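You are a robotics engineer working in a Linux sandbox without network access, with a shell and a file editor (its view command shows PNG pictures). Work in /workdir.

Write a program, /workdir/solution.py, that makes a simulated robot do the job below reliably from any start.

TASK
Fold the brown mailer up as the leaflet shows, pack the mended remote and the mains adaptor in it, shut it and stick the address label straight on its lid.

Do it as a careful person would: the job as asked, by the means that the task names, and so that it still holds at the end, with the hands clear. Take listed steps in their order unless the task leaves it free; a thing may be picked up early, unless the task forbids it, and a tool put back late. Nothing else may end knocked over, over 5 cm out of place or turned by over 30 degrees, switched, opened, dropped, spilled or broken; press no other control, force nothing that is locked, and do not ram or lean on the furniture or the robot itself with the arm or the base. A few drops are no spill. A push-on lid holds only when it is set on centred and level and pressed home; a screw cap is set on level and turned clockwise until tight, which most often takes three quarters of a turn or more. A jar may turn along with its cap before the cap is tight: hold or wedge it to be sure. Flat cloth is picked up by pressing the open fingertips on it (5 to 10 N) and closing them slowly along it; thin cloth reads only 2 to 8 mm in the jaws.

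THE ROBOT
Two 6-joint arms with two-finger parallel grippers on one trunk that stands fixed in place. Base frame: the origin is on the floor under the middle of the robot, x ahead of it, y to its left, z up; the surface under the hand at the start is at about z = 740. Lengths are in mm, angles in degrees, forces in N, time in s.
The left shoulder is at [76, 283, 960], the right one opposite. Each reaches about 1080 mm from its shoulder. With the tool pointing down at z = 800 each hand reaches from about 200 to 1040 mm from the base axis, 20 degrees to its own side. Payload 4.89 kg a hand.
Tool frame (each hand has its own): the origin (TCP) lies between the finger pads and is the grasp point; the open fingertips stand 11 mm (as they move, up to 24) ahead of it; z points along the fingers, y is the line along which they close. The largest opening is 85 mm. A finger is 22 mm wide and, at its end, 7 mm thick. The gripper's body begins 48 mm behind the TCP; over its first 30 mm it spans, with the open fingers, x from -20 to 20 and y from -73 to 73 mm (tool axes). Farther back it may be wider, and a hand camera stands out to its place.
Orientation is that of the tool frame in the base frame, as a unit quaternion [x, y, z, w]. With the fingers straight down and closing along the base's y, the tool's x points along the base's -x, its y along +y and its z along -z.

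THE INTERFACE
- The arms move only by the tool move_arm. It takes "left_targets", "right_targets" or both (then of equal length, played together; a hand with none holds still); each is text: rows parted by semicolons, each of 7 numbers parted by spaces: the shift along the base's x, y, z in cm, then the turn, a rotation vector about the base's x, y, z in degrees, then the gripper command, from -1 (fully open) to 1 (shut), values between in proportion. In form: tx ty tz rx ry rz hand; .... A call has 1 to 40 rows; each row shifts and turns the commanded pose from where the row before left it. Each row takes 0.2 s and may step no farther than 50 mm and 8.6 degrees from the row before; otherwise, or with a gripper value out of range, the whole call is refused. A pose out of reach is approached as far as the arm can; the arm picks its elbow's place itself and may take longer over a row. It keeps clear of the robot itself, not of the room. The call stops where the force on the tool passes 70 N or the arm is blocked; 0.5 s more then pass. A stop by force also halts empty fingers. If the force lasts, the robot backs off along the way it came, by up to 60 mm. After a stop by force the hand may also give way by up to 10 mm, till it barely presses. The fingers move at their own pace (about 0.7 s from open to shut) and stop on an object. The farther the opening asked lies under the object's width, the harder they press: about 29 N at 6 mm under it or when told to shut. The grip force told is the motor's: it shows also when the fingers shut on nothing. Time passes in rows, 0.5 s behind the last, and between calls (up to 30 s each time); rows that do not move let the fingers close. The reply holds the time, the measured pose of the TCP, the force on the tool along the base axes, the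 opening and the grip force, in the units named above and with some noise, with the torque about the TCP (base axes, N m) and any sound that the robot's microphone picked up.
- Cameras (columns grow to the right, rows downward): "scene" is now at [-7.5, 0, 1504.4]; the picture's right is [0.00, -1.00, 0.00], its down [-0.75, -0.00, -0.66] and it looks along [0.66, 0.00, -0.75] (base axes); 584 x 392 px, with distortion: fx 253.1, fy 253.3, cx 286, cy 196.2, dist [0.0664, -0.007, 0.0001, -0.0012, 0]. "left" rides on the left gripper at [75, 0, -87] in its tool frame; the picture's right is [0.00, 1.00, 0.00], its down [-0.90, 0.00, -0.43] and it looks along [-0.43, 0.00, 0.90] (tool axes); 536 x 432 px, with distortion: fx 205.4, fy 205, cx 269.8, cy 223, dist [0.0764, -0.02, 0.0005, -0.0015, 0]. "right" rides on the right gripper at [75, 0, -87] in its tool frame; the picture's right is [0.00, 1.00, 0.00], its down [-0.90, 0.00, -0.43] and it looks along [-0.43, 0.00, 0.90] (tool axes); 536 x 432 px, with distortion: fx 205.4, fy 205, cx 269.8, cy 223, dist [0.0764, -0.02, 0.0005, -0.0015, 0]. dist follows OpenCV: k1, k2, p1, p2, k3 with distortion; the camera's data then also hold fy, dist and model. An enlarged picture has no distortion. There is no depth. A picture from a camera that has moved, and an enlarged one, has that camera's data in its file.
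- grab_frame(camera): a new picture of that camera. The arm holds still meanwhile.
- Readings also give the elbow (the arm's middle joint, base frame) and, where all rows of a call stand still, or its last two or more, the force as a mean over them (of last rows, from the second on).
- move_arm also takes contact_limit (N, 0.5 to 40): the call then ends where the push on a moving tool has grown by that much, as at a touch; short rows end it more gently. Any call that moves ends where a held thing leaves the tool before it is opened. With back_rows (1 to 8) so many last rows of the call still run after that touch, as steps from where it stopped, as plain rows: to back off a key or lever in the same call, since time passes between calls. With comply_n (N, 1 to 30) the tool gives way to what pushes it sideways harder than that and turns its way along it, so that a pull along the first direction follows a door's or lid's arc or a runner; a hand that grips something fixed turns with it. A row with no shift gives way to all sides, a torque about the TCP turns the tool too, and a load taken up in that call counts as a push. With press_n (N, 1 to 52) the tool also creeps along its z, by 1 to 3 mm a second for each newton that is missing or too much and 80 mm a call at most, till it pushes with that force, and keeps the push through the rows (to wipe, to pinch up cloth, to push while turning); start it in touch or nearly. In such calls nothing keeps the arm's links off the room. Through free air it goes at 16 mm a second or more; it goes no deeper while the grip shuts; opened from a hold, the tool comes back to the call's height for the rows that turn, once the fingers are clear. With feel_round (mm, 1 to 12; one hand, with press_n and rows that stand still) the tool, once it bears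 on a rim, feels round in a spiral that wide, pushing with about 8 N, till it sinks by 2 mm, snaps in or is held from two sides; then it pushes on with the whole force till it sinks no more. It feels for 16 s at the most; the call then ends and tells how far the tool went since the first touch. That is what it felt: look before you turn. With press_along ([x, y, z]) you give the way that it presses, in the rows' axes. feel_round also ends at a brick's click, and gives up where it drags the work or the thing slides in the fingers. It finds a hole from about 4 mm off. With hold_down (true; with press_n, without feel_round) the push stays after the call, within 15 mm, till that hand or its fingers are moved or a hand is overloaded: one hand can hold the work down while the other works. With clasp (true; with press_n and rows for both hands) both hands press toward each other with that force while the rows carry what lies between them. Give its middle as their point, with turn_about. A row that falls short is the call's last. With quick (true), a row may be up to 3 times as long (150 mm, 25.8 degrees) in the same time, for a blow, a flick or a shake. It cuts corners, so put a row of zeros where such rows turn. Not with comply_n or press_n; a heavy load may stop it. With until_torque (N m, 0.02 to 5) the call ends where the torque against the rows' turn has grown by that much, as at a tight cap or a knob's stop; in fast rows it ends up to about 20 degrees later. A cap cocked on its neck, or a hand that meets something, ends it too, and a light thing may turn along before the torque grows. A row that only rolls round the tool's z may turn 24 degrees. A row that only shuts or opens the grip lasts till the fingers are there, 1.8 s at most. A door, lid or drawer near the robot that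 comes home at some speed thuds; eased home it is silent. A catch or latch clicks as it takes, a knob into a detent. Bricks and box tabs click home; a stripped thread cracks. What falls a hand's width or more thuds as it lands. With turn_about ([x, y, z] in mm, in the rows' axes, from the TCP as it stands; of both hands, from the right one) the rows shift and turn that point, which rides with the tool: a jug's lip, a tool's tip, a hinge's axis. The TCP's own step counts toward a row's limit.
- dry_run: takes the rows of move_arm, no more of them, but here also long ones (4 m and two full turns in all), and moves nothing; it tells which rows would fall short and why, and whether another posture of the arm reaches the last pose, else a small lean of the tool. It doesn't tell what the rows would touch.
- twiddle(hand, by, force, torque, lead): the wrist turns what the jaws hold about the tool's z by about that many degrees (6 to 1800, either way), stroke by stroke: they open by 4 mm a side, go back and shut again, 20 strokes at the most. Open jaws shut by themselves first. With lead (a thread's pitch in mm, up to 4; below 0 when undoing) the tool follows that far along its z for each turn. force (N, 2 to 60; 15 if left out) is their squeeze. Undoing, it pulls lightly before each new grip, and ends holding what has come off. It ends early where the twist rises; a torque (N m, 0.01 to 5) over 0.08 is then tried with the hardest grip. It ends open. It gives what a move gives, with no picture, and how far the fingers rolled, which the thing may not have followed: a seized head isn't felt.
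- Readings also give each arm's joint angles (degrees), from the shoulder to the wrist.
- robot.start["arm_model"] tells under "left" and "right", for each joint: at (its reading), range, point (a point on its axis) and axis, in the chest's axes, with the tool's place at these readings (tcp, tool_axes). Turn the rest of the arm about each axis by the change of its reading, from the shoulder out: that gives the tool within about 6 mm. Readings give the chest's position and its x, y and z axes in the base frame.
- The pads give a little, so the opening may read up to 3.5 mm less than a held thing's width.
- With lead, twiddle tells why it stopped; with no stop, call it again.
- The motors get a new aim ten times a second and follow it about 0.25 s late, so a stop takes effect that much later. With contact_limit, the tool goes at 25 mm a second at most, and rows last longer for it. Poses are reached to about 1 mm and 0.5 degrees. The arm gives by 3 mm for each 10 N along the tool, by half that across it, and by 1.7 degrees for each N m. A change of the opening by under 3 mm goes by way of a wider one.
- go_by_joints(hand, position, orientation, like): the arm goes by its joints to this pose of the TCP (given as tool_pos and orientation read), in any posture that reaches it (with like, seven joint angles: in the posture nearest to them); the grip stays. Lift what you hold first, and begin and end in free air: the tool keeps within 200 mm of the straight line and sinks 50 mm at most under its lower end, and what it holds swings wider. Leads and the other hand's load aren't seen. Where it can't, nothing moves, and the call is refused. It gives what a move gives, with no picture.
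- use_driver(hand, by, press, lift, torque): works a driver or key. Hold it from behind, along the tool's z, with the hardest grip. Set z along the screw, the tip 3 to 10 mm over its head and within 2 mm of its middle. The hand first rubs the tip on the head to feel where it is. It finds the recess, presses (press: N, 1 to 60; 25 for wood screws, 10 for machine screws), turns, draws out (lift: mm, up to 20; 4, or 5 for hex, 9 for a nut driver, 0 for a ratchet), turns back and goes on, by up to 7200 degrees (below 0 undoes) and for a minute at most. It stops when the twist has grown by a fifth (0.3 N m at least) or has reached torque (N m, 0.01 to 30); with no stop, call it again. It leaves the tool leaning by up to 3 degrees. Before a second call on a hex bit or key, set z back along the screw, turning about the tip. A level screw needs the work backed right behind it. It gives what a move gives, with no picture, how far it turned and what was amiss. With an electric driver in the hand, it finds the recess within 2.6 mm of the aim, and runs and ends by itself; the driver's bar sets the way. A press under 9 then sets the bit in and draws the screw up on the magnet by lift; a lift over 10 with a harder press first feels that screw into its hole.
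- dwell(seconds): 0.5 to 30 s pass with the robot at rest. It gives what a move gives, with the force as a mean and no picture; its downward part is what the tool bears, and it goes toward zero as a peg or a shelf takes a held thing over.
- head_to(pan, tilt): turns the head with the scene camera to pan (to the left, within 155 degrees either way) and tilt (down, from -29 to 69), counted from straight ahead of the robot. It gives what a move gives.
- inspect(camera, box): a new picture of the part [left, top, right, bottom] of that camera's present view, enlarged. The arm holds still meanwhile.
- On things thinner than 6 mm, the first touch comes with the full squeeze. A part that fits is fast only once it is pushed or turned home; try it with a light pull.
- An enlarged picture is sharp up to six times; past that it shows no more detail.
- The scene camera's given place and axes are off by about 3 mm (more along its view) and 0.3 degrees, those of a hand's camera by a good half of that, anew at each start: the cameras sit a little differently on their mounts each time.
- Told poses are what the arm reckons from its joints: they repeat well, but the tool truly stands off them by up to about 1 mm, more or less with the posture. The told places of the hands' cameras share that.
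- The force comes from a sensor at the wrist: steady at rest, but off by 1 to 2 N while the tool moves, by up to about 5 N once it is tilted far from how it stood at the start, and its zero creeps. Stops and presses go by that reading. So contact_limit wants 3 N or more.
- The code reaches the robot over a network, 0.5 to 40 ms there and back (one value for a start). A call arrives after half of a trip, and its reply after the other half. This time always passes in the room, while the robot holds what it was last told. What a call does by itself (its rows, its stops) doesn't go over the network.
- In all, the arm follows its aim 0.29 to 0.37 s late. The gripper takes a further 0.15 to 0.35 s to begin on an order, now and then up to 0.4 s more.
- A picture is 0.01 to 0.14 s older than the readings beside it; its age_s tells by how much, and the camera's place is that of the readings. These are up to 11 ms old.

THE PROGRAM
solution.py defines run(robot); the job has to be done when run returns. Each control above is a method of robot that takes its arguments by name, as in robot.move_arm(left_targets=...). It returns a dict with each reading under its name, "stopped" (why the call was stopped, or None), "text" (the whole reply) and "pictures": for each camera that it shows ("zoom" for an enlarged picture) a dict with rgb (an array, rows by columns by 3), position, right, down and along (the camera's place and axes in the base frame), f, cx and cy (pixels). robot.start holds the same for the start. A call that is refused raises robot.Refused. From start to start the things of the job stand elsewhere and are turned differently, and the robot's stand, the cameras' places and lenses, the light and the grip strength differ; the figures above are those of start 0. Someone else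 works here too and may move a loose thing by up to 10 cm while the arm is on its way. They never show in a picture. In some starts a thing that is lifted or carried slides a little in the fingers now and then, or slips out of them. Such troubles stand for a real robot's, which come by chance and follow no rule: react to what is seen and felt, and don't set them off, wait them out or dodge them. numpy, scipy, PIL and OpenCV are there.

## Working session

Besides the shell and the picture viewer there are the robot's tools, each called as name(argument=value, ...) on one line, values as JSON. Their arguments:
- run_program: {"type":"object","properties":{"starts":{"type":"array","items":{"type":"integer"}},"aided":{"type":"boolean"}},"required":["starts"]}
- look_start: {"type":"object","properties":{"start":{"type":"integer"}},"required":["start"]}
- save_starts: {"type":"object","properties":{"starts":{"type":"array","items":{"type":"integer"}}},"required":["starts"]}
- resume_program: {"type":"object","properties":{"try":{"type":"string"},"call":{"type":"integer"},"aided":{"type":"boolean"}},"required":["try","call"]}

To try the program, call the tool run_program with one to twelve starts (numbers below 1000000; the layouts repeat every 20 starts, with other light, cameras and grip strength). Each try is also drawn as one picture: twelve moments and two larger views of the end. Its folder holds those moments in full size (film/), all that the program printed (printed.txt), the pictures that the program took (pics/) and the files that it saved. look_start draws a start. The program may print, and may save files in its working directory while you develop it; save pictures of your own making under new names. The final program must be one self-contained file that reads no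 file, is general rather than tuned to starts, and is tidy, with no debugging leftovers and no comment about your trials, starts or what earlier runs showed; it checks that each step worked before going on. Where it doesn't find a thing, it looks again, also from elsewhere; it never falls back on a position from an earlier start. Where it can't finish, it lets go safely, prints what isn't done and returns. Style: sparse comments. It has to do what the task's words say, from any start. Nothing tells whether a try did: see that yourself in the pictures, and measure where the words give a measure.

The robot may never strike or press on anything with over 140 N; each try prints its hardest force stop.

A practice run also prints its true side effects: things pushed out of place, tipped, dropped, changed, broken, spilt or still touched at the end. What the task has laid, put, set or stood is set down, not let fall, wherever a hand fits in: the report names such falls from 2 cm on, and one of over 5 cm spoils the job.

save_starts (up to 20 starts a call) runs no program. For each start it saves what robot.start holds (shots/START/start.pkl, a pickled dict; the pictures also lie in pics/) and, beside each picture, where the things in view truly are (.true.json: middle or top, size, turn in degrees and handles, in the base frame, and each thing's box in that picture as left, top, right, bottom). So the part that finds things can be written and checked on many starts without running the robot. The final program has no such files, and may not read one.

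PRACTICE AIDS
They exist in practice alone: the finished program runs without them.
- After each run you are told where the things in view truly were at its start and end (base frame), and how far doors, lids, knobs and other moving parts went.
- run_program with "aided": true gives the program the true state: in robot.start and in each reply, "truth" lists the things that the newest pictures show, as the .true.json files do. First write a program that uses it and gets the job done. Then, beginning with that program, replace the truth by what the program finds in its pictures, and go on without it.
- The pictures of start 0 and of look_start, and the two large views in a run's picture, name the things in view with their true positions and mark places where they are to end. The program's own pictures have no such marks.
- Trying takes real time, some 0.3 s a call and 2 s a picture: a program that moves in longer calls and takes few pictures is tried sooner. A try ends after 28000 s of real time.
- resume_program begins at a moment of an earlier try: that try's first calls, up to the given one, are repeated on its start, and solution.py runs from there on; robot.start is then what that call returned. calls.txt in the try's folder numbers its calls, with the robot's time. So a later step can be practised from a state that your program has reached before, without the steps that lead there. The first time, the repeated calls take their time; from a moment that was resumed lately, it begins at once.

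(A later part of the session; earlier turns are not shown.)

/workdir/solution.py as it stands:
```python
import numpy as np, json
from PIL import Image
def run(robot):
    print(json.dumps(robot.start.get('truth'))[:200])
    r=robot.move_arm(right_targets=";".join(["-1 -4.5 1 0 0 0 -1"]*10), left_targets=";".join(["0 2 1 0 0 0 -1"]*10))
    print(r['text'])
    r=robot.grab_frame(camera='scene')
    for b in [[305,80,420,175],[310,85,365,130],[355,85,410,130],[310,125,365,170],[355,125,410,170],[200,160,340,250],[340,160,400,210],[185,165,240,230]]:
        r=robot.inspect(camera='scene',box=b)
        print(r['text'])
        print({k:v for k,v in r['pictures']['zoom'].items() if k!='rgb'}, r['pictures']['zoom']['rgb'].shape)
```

View /workdir/pics/z.png

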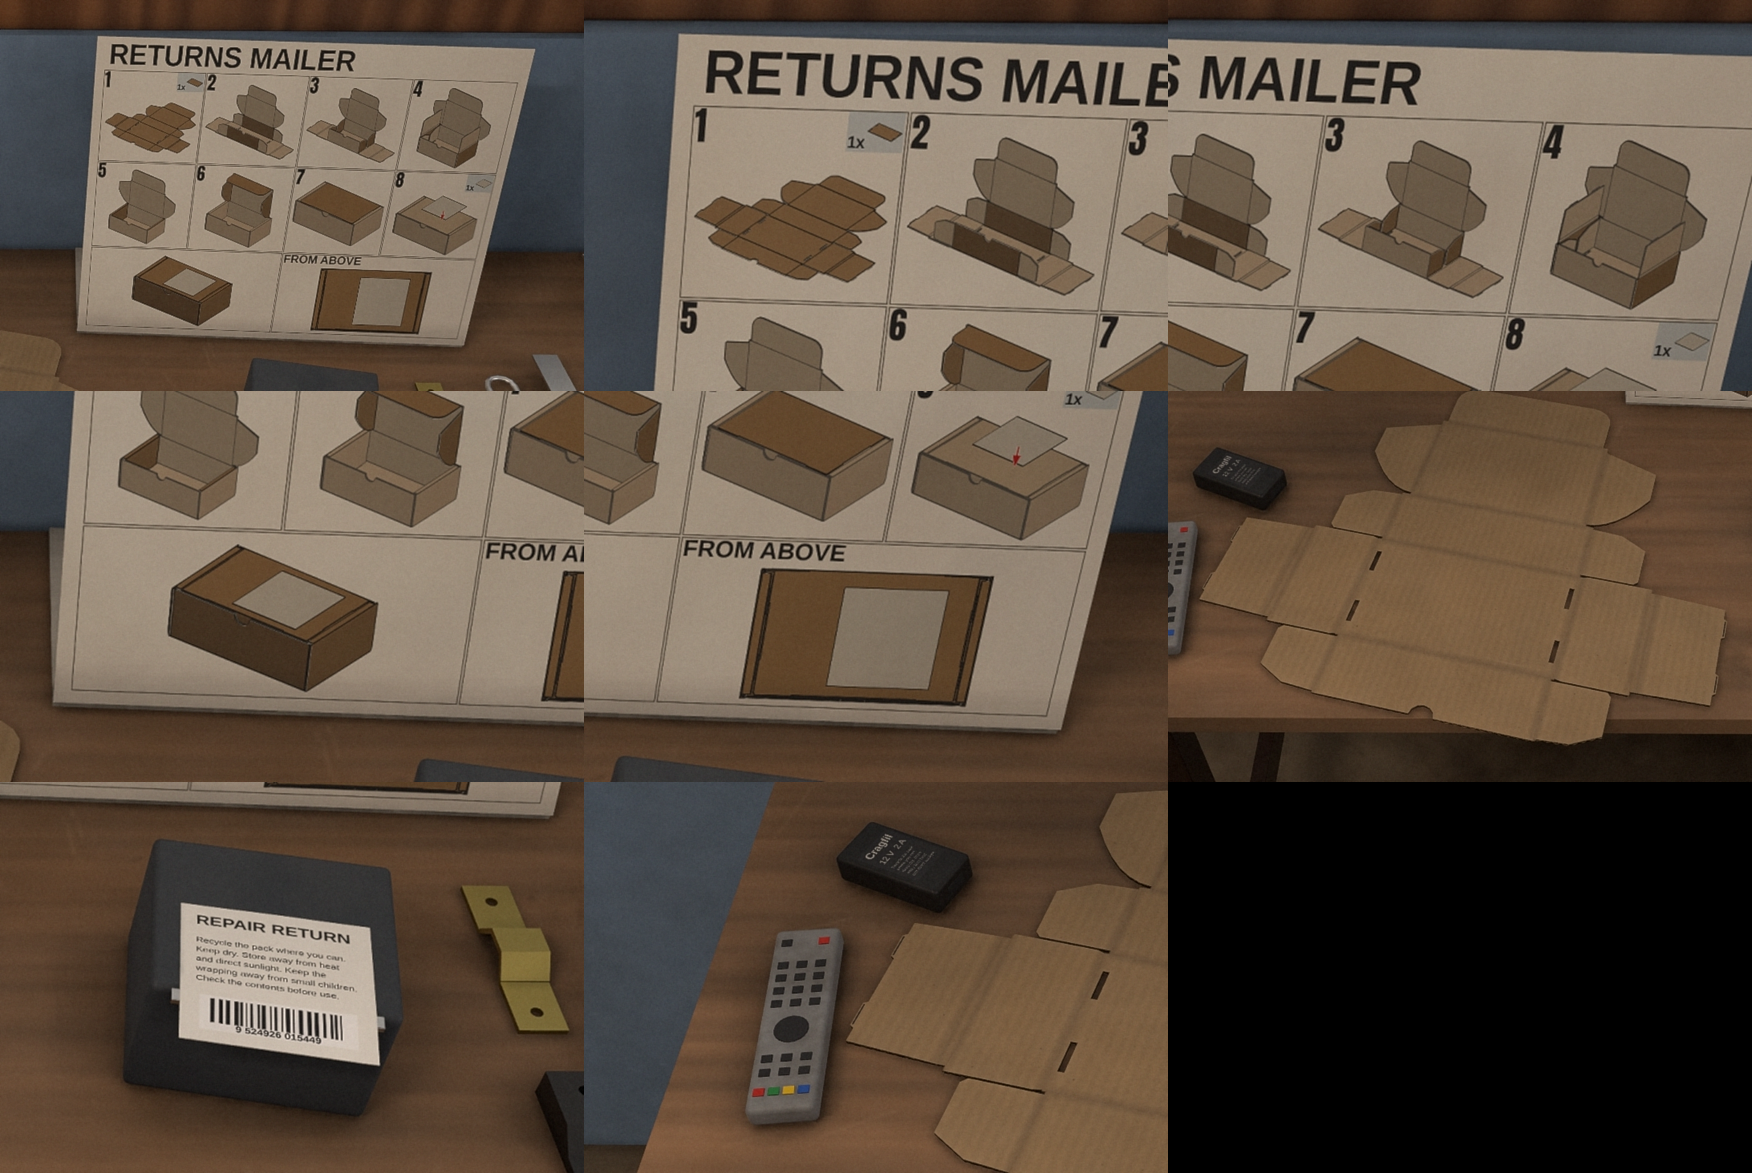

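```bash
cd /workdir; cat > geo.py <<'EOF'
import json,numpy as np
from collections import defaultdict
D=defaultdict(lambda: defaultdict(list))
for s in range(20):
    T={}
    for c in ['scene','left','right']:
        for t in json.load(open(f'shots/{s}/pics/000_{c}.true.json'))['things']: T[t['name']]=t
    m=T['brown mailer'];c=np.array(m['centre']);a=np.radians(m['yaw'])
    R=np.array([[np.cos(a),-np.sin(a),0],[np.sin(a),np.cos(a),0],[0,0,1]])
    for n,t in T.items():
        if n.startswith('brown mailer '):
            for k in ['centre','pivot','top']:
                if k in t: D[n][k].append(R.T@(np.array(t[k])-c))
            if 'handles' in t: D[n]['h'].append(R.T@(np.array(t['handles'][0])-c))
            if 'axis' in t: D[n]['axis'].append(R.T@np.array(t['axis']))
            if 'shut_open' in t: D[n]['so'].append(np.array(t['shut_open']))
for n in sorted(D):
    print(n,len(D[n].get('centre',[])),{k:np.round(np.mean(v,0),1).tolist() for k,v in D[n].items()})
EOF
python3 geo.py; cat shots/9/pics/000_*.true.json | python3 -c "
import sys,re
print(re.findall(r'\{\"name\": \"leaflet[^}]*\}',sys.stdin.read()))"
```

```text
brown mailer back wall 13 {'centre': [-0.1, 91.7, 0.0], 'pivot': [-0.1, 59.0, 0.0], 'axis': [1.0, 0.0, 0.0], 'so': [90.0, 0.0]}
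brown mailer front wall 16 {'centre': [0.0, -91.3, 0.0], 'pivot': [0.1, -58.9, 0.0], 'axis': [-1.0, 0.0, 0.0], 'so': [90.0, 0.0]}
brown mailer inside 0 {'top': [0.0, 4.1, 2.0]}
brown mailer left back ear 12 {'centre': [-123.8, 90.3, 0.0], 'pivot': [-97.4, 92.1, 0.0], 'h': [-144.3, 86.5, 0.0], 'axis': [0.0, 1.0, 0.0], 'so': [90.0, 0.0]}
brown mailer left front ear 8 {'centre': [-123.4, -90.4, 0.0], 'pivot': [-97.3, -92.6, 0.0], 'h': [-144.3, -86.5, 0.0], 'axis': [0.0, 1.0, 0.0], 'so': [90.0, 0.0]}
brown mailer left inner wall 11 {'centre': [-204.6, -0.1, 0.0], 'pivot': [-172.5, -0.2, 0.0], 'h': [-228.9, 0.1, 0.0], 'axis': [0.0, 1.0, 0.0], 'so': [90.0, 0.0]}
brown mailer left lid wing 14 {'centre': [-113.7, 182.0, 0.0], 'pivot': [-89.5, 179.8, 0.0], 'h': [-137.5, 193.8, 0.0], 'axis': [0.0, 1.0, 0.0], 'so': [90.0, 0.0]}
brown mailer left outer wall 10 {'centre': [-133.6, -0.1, 0.0], 'pivot': [-101.0, -0.3, 0.0], 'axis': [0.0, 1.0, 0.0], 'so': [90.0, 0.0]}
brown mailer left wall top 11 {'centre': [-169.4, -0.1, 0.0], 'pivot': [-165.8, 0.1, 0.0], 'axis': [0.0, 1.0, 0.0], 'so': [90.0, 0.0]}
brown mailer lid 7 {'centre': [-0.5, 181.4, 0.0], 'pivot': [-0.4, 123.8, 0.0], 'axis': [1.0, -0.0, 0.0], 'so': [90.0, 0.0]}
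brown mailer right back ear 16 {'centre': [123.7, 90.3, 0.0], 'pivot': [97.3, 92.5, 0.0], 'h': [144.4, 86.5, 0.0], 'axis': [-0.0, -1.0, 0.0], 'so': [90.0, 0.0]}
brown mailer right front ear 19 {'centre': [123.9, -90.2, 0.0], 'pivot': [97.5, -92.1, 0.0], 'h': [144.5, -86.1, 0.0], 'axis': [-0.0, -1.0, 0.0], 'so': [90.0, 0.0]}
brown mailer right inner wall 19 {'centre': [204.6, 0.3, 0.0], 'pivot': [172.7, 0.2, 0.0], 'h': [229.0, 0.4, 0.0], 'axis': [-0.0, -1.0, 0.0], 'so': [90.0, 0.0]}
brown mailer right lid wing 10 {'centre': [113.3, 182.3, 0.0], 'pivot': [89.1, 180.1, 0.0], 'h': [137.0, 194.1, 0.0], 'axis': [0.0, -1.0, 0.0], 'so': [90.0, 0.0]}
brown mailer right outer wall 18 {'centre': [133.5, 0.1, 0.0], 'pivot': [100.8, 0.1, 0.0], 'axis': [-0.0, -1.0, 0.0], 'so': [90.0, 0.0]}
brown mailer right wall top 19 {'centre': [169.5, 0.2, 0.0], 'pivot': [165.8, 0.3, 0.0], 'axis': [-0.0, -1.0, 0.0], 'so': [90.0, 0.0]}
brown mailer tuck flap 5 {'centre': [-0.6, 267.5, 0.0], 'pivot': [-0.6, 238.4, 0.0], 'h': [-0.6, 288.6, 0.0], 'axis': [1.0, -0.0, 0.0], 'so': [90.0, 0.0]}
['{"name": "leaflet", "centre": [659.0, -850.0, 882.0], "size": [420.0, 155.0, 283.0], "yaw": -90.0, "tilt": 0, "foot_top_z": [740.0, 1023.0], "box": [-14, 249, -8, 258]}', '{"name": "leaflet", "centre": [659.0, -850.0, 882.0], "size": [420.0, 155.0, 283.0], "yaw": -90.0, "tilt": 0, "foot_top_z": [740.0, 1023.0], "box": [-14, 225, 279, 433]}', '{"name": "leaflet", "centre": [659.0, -850.0, 882.0], "size": [420.0, 155.0, 283.0], "yaw": -90.0, "tilt": 0, "foot_top_z": [740.0, 1023.0], "box": [271, 32, 312, 123]}']
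```

View /workdir/runs/002_start0/film.png

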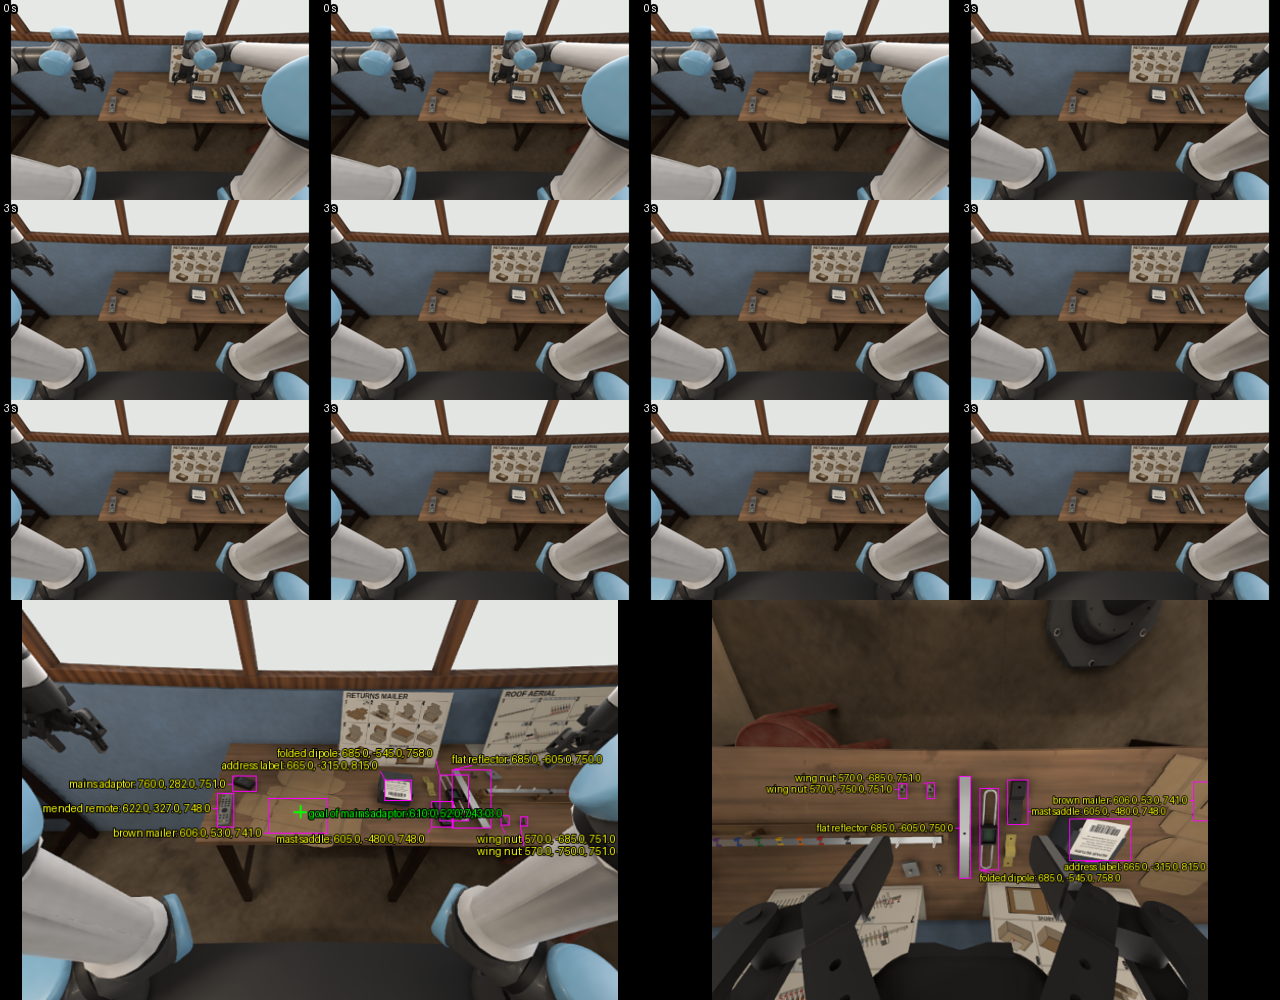

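```bash
mkdir -p /workdir/dev; cd /workdir; cat > dev/lib0.py <<'EOF'
import numpy as np, json, math, time
import cv2
from scipy.spatial.transform import Rotation as Rot
np.set_printoptions(precision=1,suppress=True,linewidth=200)
def unit(v):
    v=np.asarray(v,float); return v/np.linalg.norm(v)
def rz(a): return Rot.from_euler('z',a,degrees=True).as_matrix()
def rv(ax,a): return Rot.from_rotvec(unit(ax)*np.radians(a)).as_matrix()
def frame(z,y):
    z=unit(z); y=np.asarray(y,float); y=unit(y-z*(y@z)); return np.stack([np.cross(y,z),y,z],1)
DOWN=frame([0,0,-1],[0,1,0])
class Bot:
    def __init__(s,robot):
        s.r=robot; s.last=robot.start
        s.g={h:1-2*min(85,robot.start[h+'_finger_gap'])/85 for h in ('left','right')}
    def pos(s,h): return np.array(s.last[h+'_tool_pos'],float)
    def rot(s,h): return Rot.from_quat(s.last[h+'_orientation']).as_matrix()
    def force(s,h): return np.array(s.last[h+'_wrist_force'],float)
    def go(s,left=None,right=None,step=40,turn=8,**kw):
        W={h:w for h,w in (('left',left),('right',right)) if w is not None}
        W={h:(w if isinstance(w,list) else [w]) for h,w in W.items()}
        cur={h:(s.pos(h),s.rot(h),s.g[h]) for h in W}
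        rows={h:[] for h in W}
        for i in range(max(len(w) for w in W.values())):
            seg={};n=1
            for h,w in W.items():
                p0,R0,g0=cur[h]
                t=w[min(i,len(w)-1)]
                p=p0 if t[0] is None else np.asarray(t[0],float)
                R=R0 if len(t)<2 or t[1] is None else t[1]
                g=g0 if len(t)<3 or t[2] is None else t[2]
                d=p-p0;a=np.degrees(Rot.from_matrix(R@R0.T).as_rotvec())
                seg[h]=(d,a,g);cur[h]=(p,R,g)
                n=max(n,math.ceil(np.linalg.norm(d)/step),math.ceil(np.linalg.norm(a)/turn))
            for h,(d,a,g) in seg.items():
                rows[h]+=[' '.join('%.4f'%x for x in [*(d/n/10),*(a/n),g])]*n
        N=len(next(iter(rows.values())))
        for k in range(0,N,40):
            s.last=s.r.move_arm(**{h+'_targets':';'.join(rows[h][k:k+40]) for h in W},**kw)
            if s.last['stopped']: print('STOP',s.last['stopped']);break
        for h in W: s.g[h]=cur[h][2]
        return s.last
EOF
cat > dev/e1.py <<'EOF'
def run(robot):
    b=Bot(robot)
    c=np.array([606,53,741.5]);M=rz(-104)
    P=lambda u,v,w: c+M@np.array([u,v,w])
    tilt=rv([0,1,0],25.5)
    Rc=tilt@DOWN   # camera straight down
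    def cam_at(p,R): return p-R@np.array([75,0,-87])
    r=b.go(right=([500,-450,1000],),left=(cam_at(P(0,85,420),Rc),Rc))
    print(r['text']);print(r.keys()); print(r.get('truth'))
    r=robot.grab_frame(camera='left')
    print(r['text'],r.keys())
    for x in range(3):
        for y in range(3):
            robot.inspect(camera='left',box=[130+x*90,90+y*80,130+x*90+107,90+y*80+86])
    r=b.go(left=([500,400,1000],DOWN))
    R=rv([0,1,0],-40)@DOWN
    r=b.go(right=(cam_at(np.array([600,-330,1000]),R),R))
    print(r['text'])
    r=robot.grab_frame(camera='right')
    r=robot.inspect(camera='right',box=[130,100,410,330])
    r=robot.grab_frame(camera='scene')
EOF
cat dev/lib0.py dev/e1.py > solution.py
```

```text
(no output)
```

run_program(starts=[0], aided=true)

```text
start 0: the program ran to its end; ended at 8 s after 16 calls; force stops 0; side effects: none; picture: runs/003_start0/film.png
truly, at the start (base frame, mm): brown mailer middle [606.0, 53.0, 741.0], turned -104.0 degrees; mended remote middle [622.0, 327.0, 748.0], turned -84.0 degrees; brown mailer inside top [610.0, 52.0, 743.0], turned -104.0 degrees; mains adaptor middle [760.0, 282.0, 751.0], turned -24.0 degrees; address label middle [665.0, -315.0, 815.0], turned -101.0 degrees; brown mailer right inner wall middle [556.0, -146.0, 741.0], turned to 0.0 degrees (shut 90.0, open 0.0); brown mailer right wall top middle [565.0, -111.0, 741.0], turned to 0.0 degrees (shut 90.0, open 0.0); brown mailer right outer wall middle [573.0, -77.0, 741.0], turned to -0.0 degrees (shut 90.0, open 0.0); brown mailer right back ear middle [663.0, -89.0, 741.0], turned to 0.0 degrees (shut 90.0, open 0.0); label feeder middle [701.0, -322.0, 777.0], turned -101.0 degrees; brown mailer right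 front ear middle [488.0, -45.0, 741.0], turned to -0.0 degrees (shut 90.0, open 0.0); brown mailer right lid wing middle [755.0, -101.0, 741.0], turned to 0.0 degrees (shut 90.0, open 0.0); brown mailer left front ear middle [548.0, 195.0, 741.0], turned to -0.0 degrees (shut 90.0, open 0.0); brown mailer left inner wall middle [655.0, 252.0, 741.0], turned to 0.0 degrees (shut 90.0, open 0.0); brown mailer back wall middle [695.0, 31.0, 741.0], turned to -0.0 degrees (shut 90.0, open 0.0); brown mailer left wall top middle [647.0, 217.0, 741.0], turned to 0.0 degrees (shut 90.0, open 0.0)
truly, at the end (base frame, mm): brown mailer middle [606.0, 53.0, 741.0], turned -104.0 degrees; mended remote middle [622.0, 327.0, 748.0], turned -84.0 degrees; brown mailer inside top [610.0, 52.0, 743.0], turned -104.0 degrees; mains adaptor middle [760.0, 282.0, 751.0], turned -24.0 degrees; address label middle [665.0, -315.0, 815.0], turned -101.0 degrees; label feeder middle [701.0, -322.0, 777.0], turned -101.0 degrees; leaflet middle [955.0, -329.0, 882.0], turned -93.0 degrees; mast strap middle [755.0, -480.0, 747.0], turned 0.0 degrees; mast saddle middle [605.0, -480.0, 748.0], turned 0.0 degrees; folded dipole middle [685.0, -545.0, 758.0], turned -90.0 degrees; brown mailer right lid wing middle [755.0, -101.0, 741.0], turned to 0.0 degrees (shut 90.0, open 0.0); brown mailer left front ear middle [548.0, 195.0, 741.0], turned to -0.0 degrees (shut 90.0, open 0.0); brown mailer left inner wall middle [655.0, 252.0, 741.0], turned to 0.0 degrees (shut 90.0, open 0.0); brown mailer right inner wall middle [556.0, -146.0, 741.0], turned to 0.0 degrees (shut 90.0, open 0.0); brown mailer right back ear middle [663.0, -89.0, 741.0], turned to 0.0 degrees (shut 90.0, open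 0.0); brown mailer left wall top middle [647.0, 217.0, 741.0], turned to 0.0 degrees (shut 90.0, open 0.0)
truly, parts that move: brown mailer right inner wall turns from 90 (shut) to 0 (open) degrees: 0 at the start, 0 to 0 on the way, 0 at the end; brown mailer right wall top turns from 90 (shut) to 0 (open) degrees: 0 at the start, 0 to 0 on the way, 0 at the end; brown mailer right outer wall turns from 90 (shut) to 0 (open) degrees: -0 at the start, -0 to -0 on the way, -0 at the end; brown mailer right back ear turns from 90 (shut) to 0 (open) degrees: 0 at the start, 0 to 0 on the way, 0 at the end; brown mailer right front ear turns from 90 (shut) to 0 (open) degrees: -0 at the start, -0 to -0 on the way, -0 at the end; brown mailer right lid wing turns from 90 (shut) to 0 (open) degrees: 0 at the start, 0 to 0 on the way, 0 at the end; brown mailer left front ear turns from 90 (shut) to 0 (open) degrees: -0 at the start, -0 to -0 on the way, -0 at the end; brown mailer left inner wall turns from 90 (shut) to 0 (open) degrees: 0 at the start, 0 to 0 on the way, 0 at the end
.0], 'pivot': [726.0, 23.0, 741.0], 'now': -0.0, 'shut_open': [90.0, 0.0]}, {'name': 'folded dipole', 'centre': [685.0, -545.0, 758.0], 'size': [40.0, 243.0, 36.0], 'yaw': -90.0, 'tilt': 0, 'foot_top_z': [740.0, 776.0]}, {'name': 'brown mailer left back ear', 'centre': [723.0, 151.0, 741.0], 'handles': [[724.0, 172.0, 741.0]], 'moves': 'turns', 'axis': [0.97, -0.24, 0.0], 'pivot': [719.0, 125.0, 741.0], 'now': 0.0, 'shut_open': [90.0, 0.0]}, {'name': 'label feeder', 'centre': [701.0, -322.0, 777.0], 'size': [120.0, 118.0, 75.0], 'yaw': -101.0, 'tilt': 0, 'foot_top_z': [740.0, 815.0]}, {'name': 'brown mailer left lid wing', 'centre': [810.0, 119.0, 741.0], 'handles': [[827.0, 139.0, 741.0]],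 'moves': 'turns', 'axis': [0.97, -0.24, 0.0], 'pivot': [802.0, 96.0, 741.0], 'now': 0.0, 'shut_open': [90.0, 0.0]}, {'name': 'brown mailer right back ear', 'centre': [663.0, -89.0, 741.0], 'handles': [[654.0, -108.0, 741.0]], 'moves': 'turns', 'axis': [-0.97, 0.24, 0.0], 'pivot': [672.0, -64.0, 741.0], 'now': 0.0, 'shut_open': [90.0, 0.0]}, {'name': 'brown mailer right lid wing', 'centre': [755.0, -101.0, 741.0], 'handles': [[761.0, -127.0, 741.0]], 'moves': 'turns', 'axis': [-0.97, 0.24, 0.0], 'pivot': [759.0, -77.0, 741.0], 'now': 0.0, 'shut_open': [90.0, 0.0]}, {'name': 'flat reflector', 'centre': [685.0, -605.0, 750.0], 'size': [26.0, 300.0, 21.0], 'yaw': -90.0, 'tilt': 0, 'foot_top_z': [740.0, 761.0]}, {'name': 'brown mailer left outer wall', 'centre': [638.0, 183.0, 741.0], 'moves': 'turns', 'axis': [0.97, -0.24, 0.0], 'pivot': [630.0, 151.0, 741.0], 'now': -0.0, 'shut_open': [90.0, 0.0]}]
taken dict_keys(['stopped', 'text', 'taken', 'truth', 'pictures'])
time_s: 8.2
left_tool_pos: [499.2, 401.4, 1000.5]
left_orientation: [-0.002, 1.0, -0.003, -0.001]
left_wrist_force: [0.8, 1.4, 1.0]
left_ft_torque: [-0.19, 0.11, 0.0]
left_finger_gap: 85.1
left_grip_force: 0.2
left_joint angles: [-15.4, -6.3, 0.0, 117.2, 110.7, 89.8, -15.3]
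left_elbow: [17.1, 400.8, 1382.0]
right_tool_pos: [712.4, -330.2, 981.9]
right_orientation: [-0.001, 0.941, 0.001, 0.339]
right_wrist_force: [-1.5, -2.2, -0.7]
right_ft_torque: [0.24, -0.31, 0.15]
right_finger_gap: 85.1
right_grip_force: 0.0
right_joint angles: [-5.2, 16.4, 0.0, 115.7, 171.6, 86.5, -4.1]
right_elbow: [179.8, -424.0, 1368.0]
right joints allow a turn about the tool's z of: [180.0, -170.0]
chest position: [-0.0, 0.1, 959.9]
chest axes: [[1.0, 0.0, 0.0001], [0.0, 1.0, -0.0001], [-0.0001, 0.0001, 1.0]]
head pan, tilt: [0.0, 48.3]
```

```bash
cd /workdir; cut -c1-600 runs/003_start0/printed.txt | head -40; ls runs/003_start0/pics; cat > dev/mont.py <<'EOF'
import sys,glob
from PIL import Image, ImageDraw
def mont(files,out,cols=3,scale=1.0):
    ims=[Image.open(f).convert('RGB') for f in files]
    w=int(max(i.size[0] for i in ims)*scale);h=int(max(i.size[1] for i in ims)*scale)
    rows=(len(ims)+cols-1)//cols
    W=Image.new('RGB',(w*cols,h*rows))
    for k,(i,f) in enumerate(zip(ims,files)):
        i=i.resize((int(i.size[0]*scale),int(i.size[1]*scale)),Image.LANCZOS)
        ImageDraw.Draw(i).text((3,3),f.split('/')[-1][:-4],fill=(255,255,0))
        W.paste(i,((k%cols)*w,(k//cols)*h))
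    W.save(out,quality=88)
if __name__=='__main__':
    cols=int(sys.argv[1]);scale=float(sys.argv[2])
    mont(sys.argv[3:],'/workdir/pics/m.jpg',cols,scale)
EOF
python3 dev/mont.py 4 0.9 $(ls runs/003_start0/pics/*.png | grep -v 000_)
```

```text
time_s: 2.9
left_tool_pos: [710.9, 41.9, 1048.8]
left_orientation: [0.002, 0.977, 0.001, -0.211]
left_wrist_force: [0.4, -0.6, 0.0]
left_ft_torque: [0.07, 0.05, -0.02]
left_finger_gap: 85.1
left_grip_force: 0.0
left_joint angles: [17.6, 63.5, 0.0, 2.6, 42.6, 83.0, 16.0]
left_elbow: [420.1, 298.0, 1150.1]
left hand out of reach, approached as far as the arm can: row 10 (row 10: joint 3 at its end (1 is at the shoulder); short by 13.0 mm and 1.0 degrees)
right_tool_pos: [499.3, -449.8, 1000.4]
right_orientation: [0.0, 1.0, 0.001, 0.001]
right_wrist_force: [0.2, 1.3, -0.2]
right_ft_torque: [-0.19, 0.04, -0.01]
right_finger_gap: 85.1
right_grip_force: 0.0
right_joint angles: [-21.6, -6.4, 0.0, 117.3, 111.0, 89.9, -21.6]
right_elbow: [19.0, -396.0, 1382.1]
left joints allow a turn about the tool's z of: [190.0, -160.0]
right joints allow a turn about the tool's z of: [190.0, -150.0]
chest position: [-0.0, 0.0, 959.9]
chest axes: [[1.0, -0.0002, 0.0001], [0.0002, 1.0, 0.0], [-0.0001, 0.0, 1.0]]
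head pan, tilt: [0.0, 48.3]
dict_keys(['stopped', 'text', 'time_s', 'left_tool_pos', 'left_orientation', 'left_wrist_force', 'left_ft_torque', 'left_finger_gap', 'left_grip_force', 'left_joint angles', 'left_elbow', 'left hand out of reach, approached as far as the arm can', 'right_tool_pos', 'right_orientation', 'right_wrist_force', 'right_ft_torque', 'right_finger_gap', 'right_grip_force', 'right_joint angles', 'right_elbow', "left joints allow a turn about the tool's z of", "right joints allow a turn about the tool's z of", 'chest position', 'chest axes', 'head pan, tilt', 'truth', 'pictures'])
[{'name': 'brown mailer', 'centre': [606.0, 53.0, 741.0], 'size': [201.0, 118.0, 3.0], 'yaw': -104.0, 'tilt': 0, 'foot_top_z': [740.0, 743.0]}, {'name': 'mended remote', 'centre': [622.0, 327.0, 748.0], 'size': [42.0, 152.0, 16.0], 'yaw': -84.0, 'tilt': 0, 'foot_top_z': [740.0, 756.0]}, {'name': 'brown mailer inside', 'top': [610.0, 52.0, 743.0], 'size': [157.0, 91.0], 'yaw': -104.0}, {'name': 'mains adaptor', 'centre': [760.0, 282.0, 751.0], 'size': [44.0, 84.0, 23.0], 'yaw': -24.0, 'tilt': 0, 'foot_top_z': [740.0, 763.0]}, {'name': 'address label', 'centre': [665.0, -315.0, 815.0], 'size': [
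taken dict_keys(['stopped', 'text', 'taken', 'truth', 'pictures'])
time_s: 8.2
left_tool_pos: [499.2, 401.4, 1000.5]
left_orientation: [-0.002, 1.0, -0.003, -0.001]
left_wrist_force: [0.8, 1.4, 1.0]
left_ft_torque: [-0.19, 0.11, 0.0]
left_finger_gap: 85.1
left_grip_force: 0.2
left_joint angles: [-15.4, -6.3, 0.0, 117.2, 110.7, 89.8, -15.3]
left_elbow: [17.1, 400.8, 1382.0]
right_tool_pos: [712.4, -330.2, 981.9]
right_orientation: [-0.001, 0.941, 0.001, 0.339]
right_wrist_force: [-1.5, -2.2, -0.7]
right_ft_torque: [0.24, -0.31, 0.15]
right_finger_gap: 85.1
000_left.json
000_left.png
000_right.json
000_right.png
000_scene.json
000_scene.png
002_left.json
002_left.png
003_zoom.json
003_zoom.png
004_zoom.json
004_zoom.png
005_zoom.json
005_zoom.png
006_zoom.json
006_zoom.png
007_zoom.json
007_zoom.png
008_zoom.json
008_zoom.png
009_zoom.json
009_zoom.png
010_zoom.json
010_zoom.png
011_zoom.json
011_zoom.png
015_right.json
015_right.png
016_zoom.json
016_zoom.png
017_scene.json
017_scene.png
```

View /workdir/pics/m.jpg

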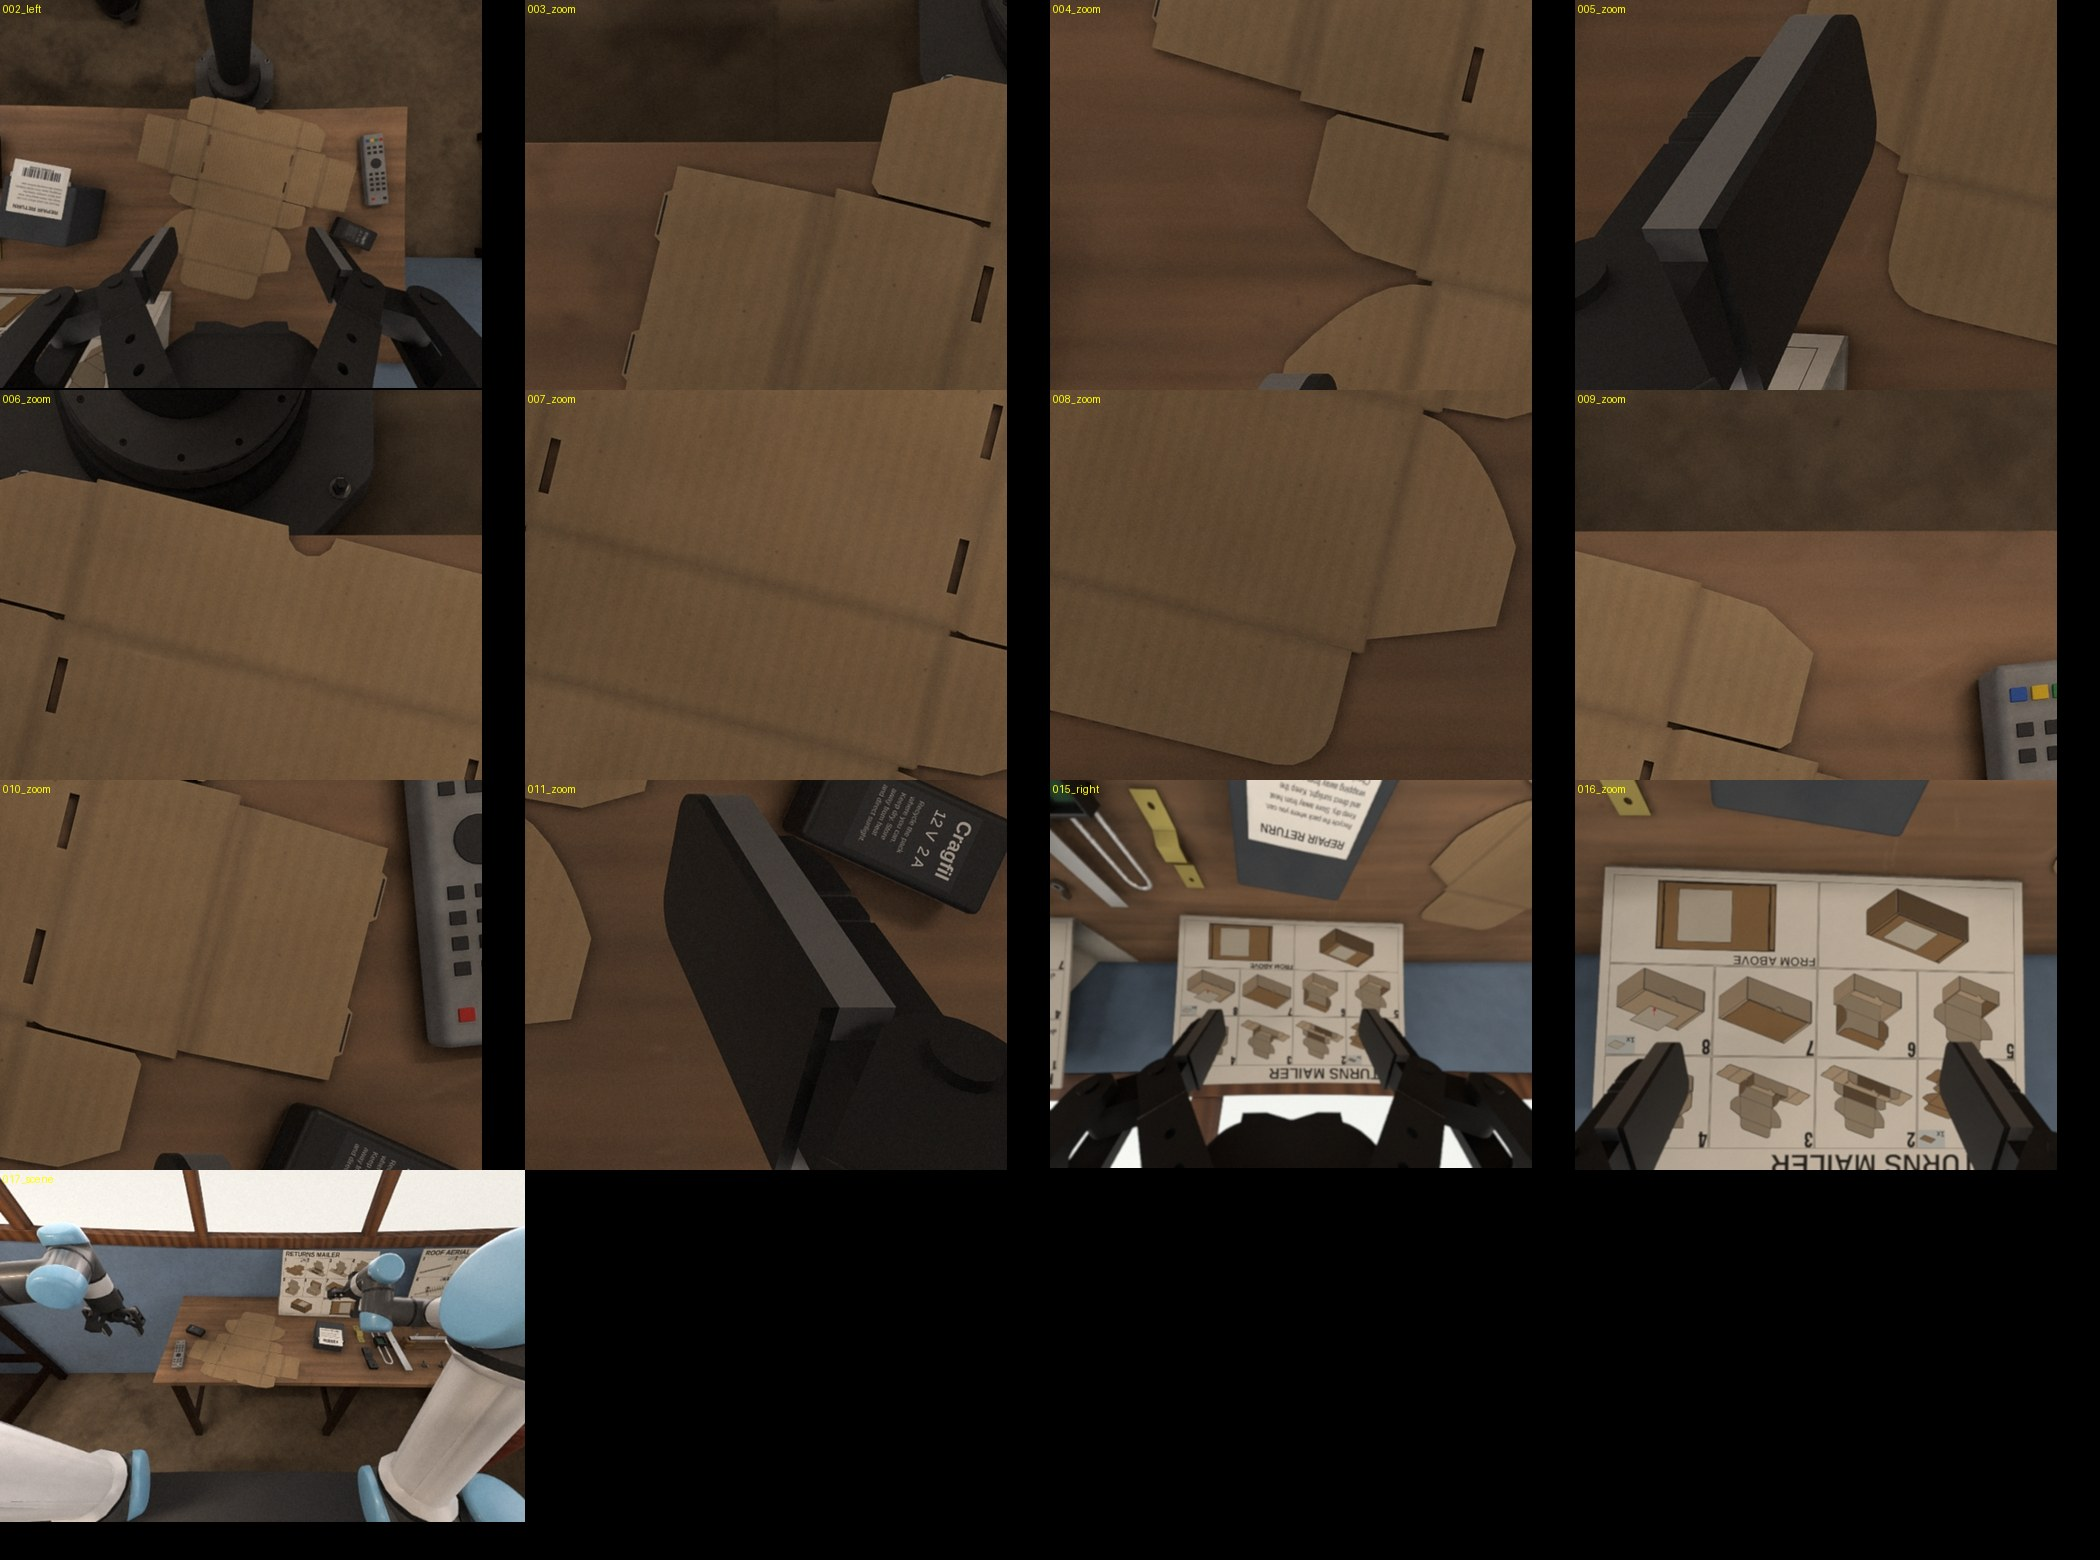

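```bash
cd /workdir; cat > dev/ortho.py <<'EOF'
import numpy as np, json, cv2, glob
from PIL import Image
def load(f):
    d=json.load(open(f[:-4]+'.json')); d['rgb']=np.array(Image.open(f).convert('RGB')); return d
def proj(c,P):
    d=P-np.array(c['position']); z=d@np.array(c['along']); x=d@np.array(c['right'])/z; y=d@np.array(c['down'])/z
    if 'dist' in c:
        k1,k2,p1,p2,k3=c['dist']; r=x*x+y*y; s=1+k1*r+k2*r*r+k3*r**3
        x,y=x*s+2*p1*x*y+p2*(r+2*x*x), y*s+p1*(r+2*y*y)+2*p2*x*y
    return c['f']*x+c['cx'], c.get('fy',c['f'])*y+c['cy']
if __name__=='__main__':
    S=3
    a=np.radians(-104);M=np.array([[np.cos(a),-np.sin(a),0],[np.sin(a),np.cos(a),0],[0,0,1]])
    u,v=np.meshgrid(np.arange(-260,260,1/S),np.arange(320,-140,-1/S))
    P=np.stack([u,v,0*u],-1)@M.T+[606,53,743]
    out=None
    for f in ['runs/003_start0/pics/002_left.png']+sorted(glob.glob('runs/003_start0/pics/0*zoom.png'))[:9]:
        c=load(f);x,y=proj(c,P)
        im=cv2.remap(c['rgb'],x.astype('f4'),y.astype('f4'),cv2.INTER_LINEAR)
        ok=(x>1)&(y>1)&(x<c['rgb'].shape[1]-2)&(y<c['rgb'].shape[0]-2)
        if out is None: out=im
        else: out[ok]=im[ok]
    out=np.clip(out*1.6,0,255).astype('u1')
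    for k in range(-250,260,50):
        cv2.line(out,((k+260)*S,0),((k+260)*S,out.shape[0]),(0,255,255),1); cv2.putText(out,str(k),((k+260)*S+2,12),0,.5,(0,255,255))
    for k in range(-100,320,50):
        cv2.line(out,(0,(320-k)*S),(out.shape[1],(320-k)*S),(0,255,255),1); cv2.putText(out,str(k),(2,(320-k)*S-2),0,.5,(0,255,255))
    Image.fromarray(out).save('pics/o.png')
EOF
python3 dev/ortho.py
```

```text
(no output)
```

View /workdir/pics/o.png

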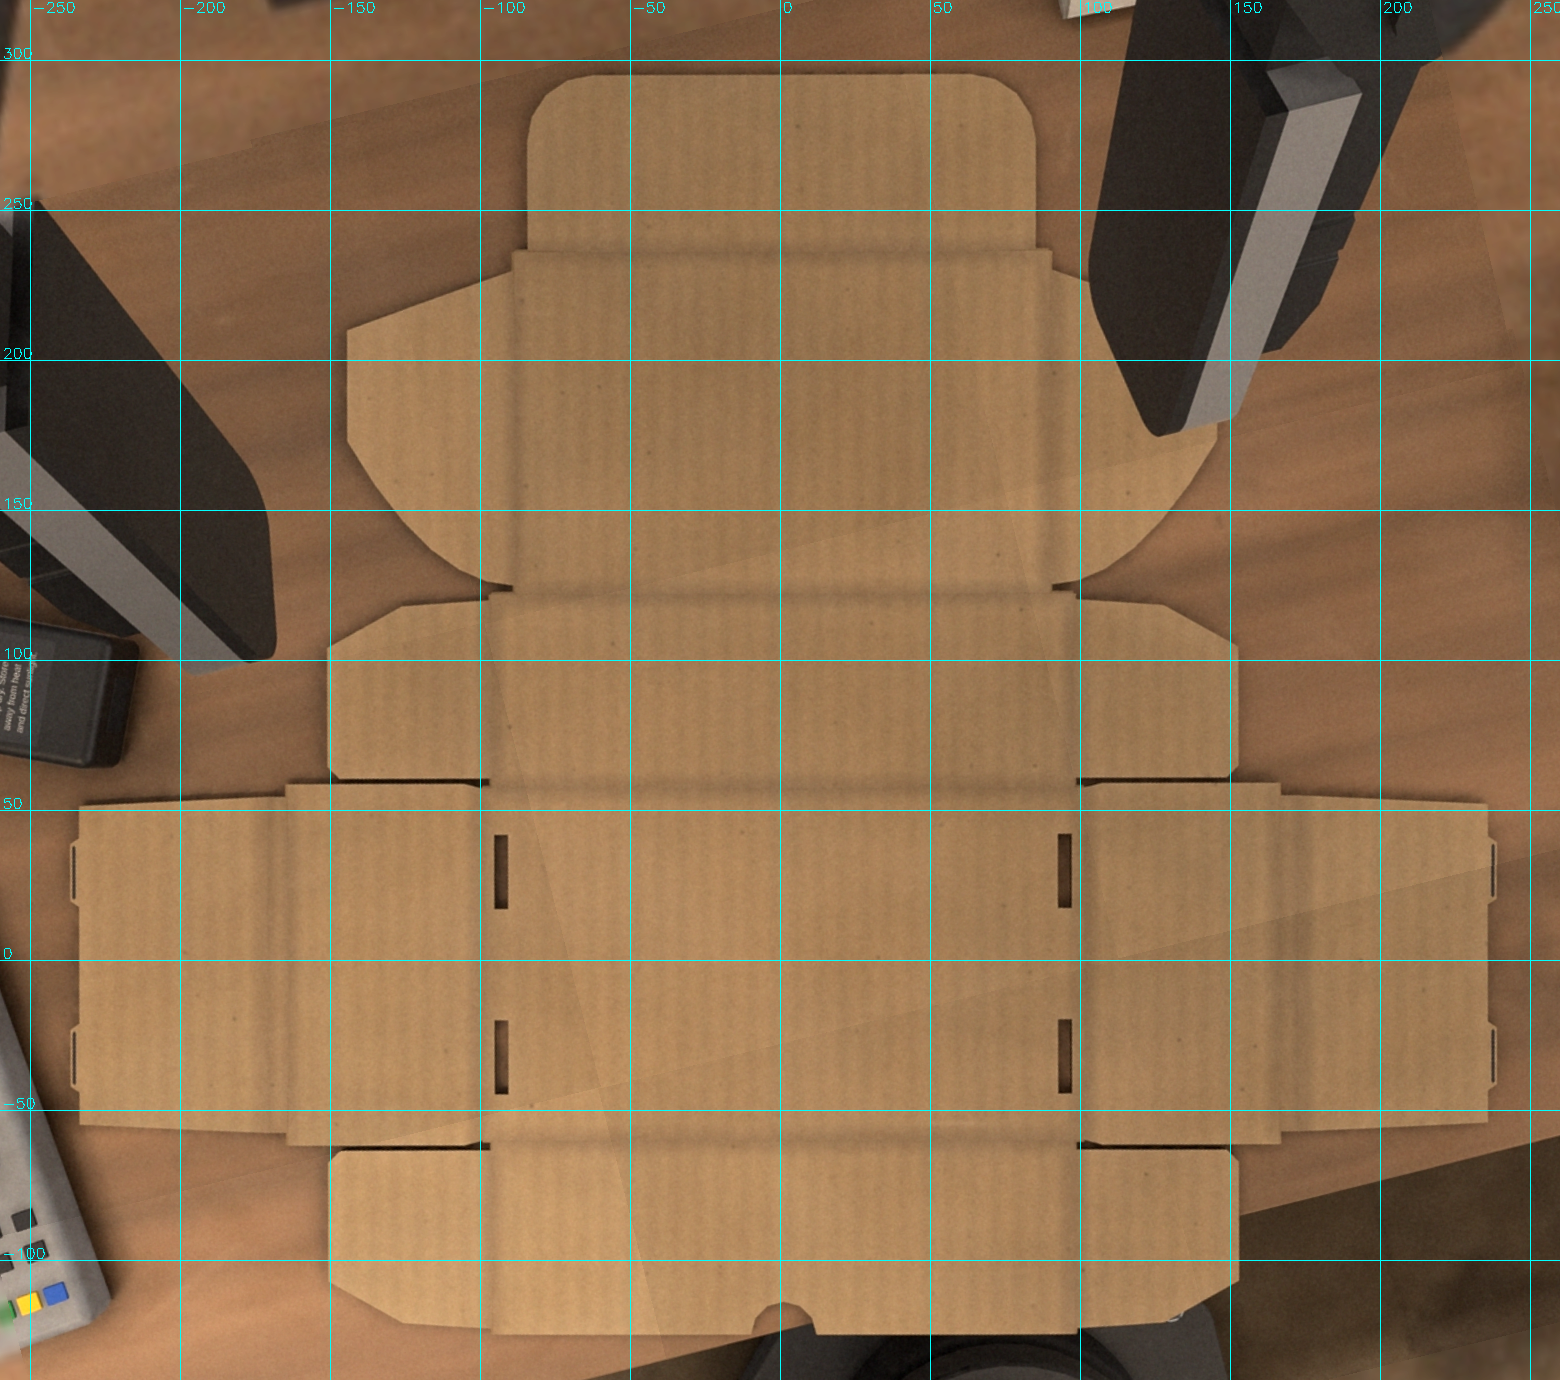

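```bash
cd /workdir; cat >> dev/lib0.py <<'EOF'
def proj(c,P):
    d=np.asarray(P,float)-np.array(c['position']); z=d@np.array(c['along']); x=d@np.array(c['right'])/z; y=d@np.array(c['down'])/z
    if 'dist' in c:
        k1,k2,p1,p2,k3=c['dist']; r=x*x+y*y; s=1+k1*r+k2*r*r+k3*r**3
        x,y=x*s+2*p1*x*y+p2*(r+2*x*x), y*s+p1*(r+2*y*y)+2*p2*x*y
    return np.stack([c['f']*x+c['cx'], c.get('fy',c['f'])*y+c['cy']],-1)
def zoom(robot,cam,p,rad,name='scene'):
    q=proj(cam,p); d=np.linalg.norm(np.asarray(p)-cam['position']); k=cam['f']*rad/d
    return robot.inspect(camera=name,box=[int(q[0]-k*1.49),int(q[1]-k),int(q[0]+k*1.49),int(q[1]+k)])
EOF
cat > dev/e2.py <<'EOF'
import pickle
def run(robot):
    b=Bot(robot)
    cam=robot.start['pictures']['scene']
    c=np.array(cam['position']); al=np.array(cam['along']); dn=np.array(cam['down'])
    out=[]
    robot.head_to(pan=0,tilt=20)
    cam=robot.grab_frame(camera='scene')['pictures']['scene']
    c=np.array(cam['position']); al=np.array(cam['along']); dn=np.array(cam['down'])
    mid=c+al*520
    b.go(left=([450,500,1000],))
    R=frame(dn,[0,1,0])
    p=mid+dn*70
    for g in (-1,0,1):
        b.go(right=(p,R,g)); r=b.go(right=[(p,R,g)]*5)
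        z=zoom(robot,cam,mid,130); out.append((b.pos('right'),b.rot('right'),r['right_finger_gap'],z['pictures']['zoom']))
        print(r['right_finger_gap'],b.pos('right')-p)
    R=R@rz(90)
    r=b.go(right=(p,R,1)); print(r['text'])
    z=zoom(robot,cam,mid,130); out.append((b.pos('right'),b.rot('right'),r['right_finger_gap'],z['pictures']['zoom']))
    R=R@rz(80)
    for g in (1,0.5,-1):
        r=b.go(right=(p,R,g));r=b.go(right=[(p,R,g)]*5); print(r['right_joint angles'])
        z=zoom(robot,cam,mid,130); out.append((b.pos('right'),b.rot('right'),r['right_finger_gap'],z['pictures']['zoom']))
    robot.grab_frame(camera='scene')
    pickle.dump(out,open('grip.pkl','wb'))
    for i in range(6):
        r=robot.move_arm(right_targets='0 0 0 0 0 0 -1'); print(r['right_tool_pos'],r['time_s'])
    for i in range(6):
        r=robot.move_arm(right_targets='0 0 -2 0 0 0 -1'); print(r['right_tool_pos'],r['time_s'])
    for i in range(3):
        r=robot.move_arm(right_targets='0 0 0 0 0 0 -1'); print(r['right_tool_pos'],r['time_s'])
    print(robot.dry_run(right_targets='0 60 -20 0 0 0 -1')['text'])
EOF
cat dev/lib0.py dev/e2.py > solution.py
```

```text
(no output)
```

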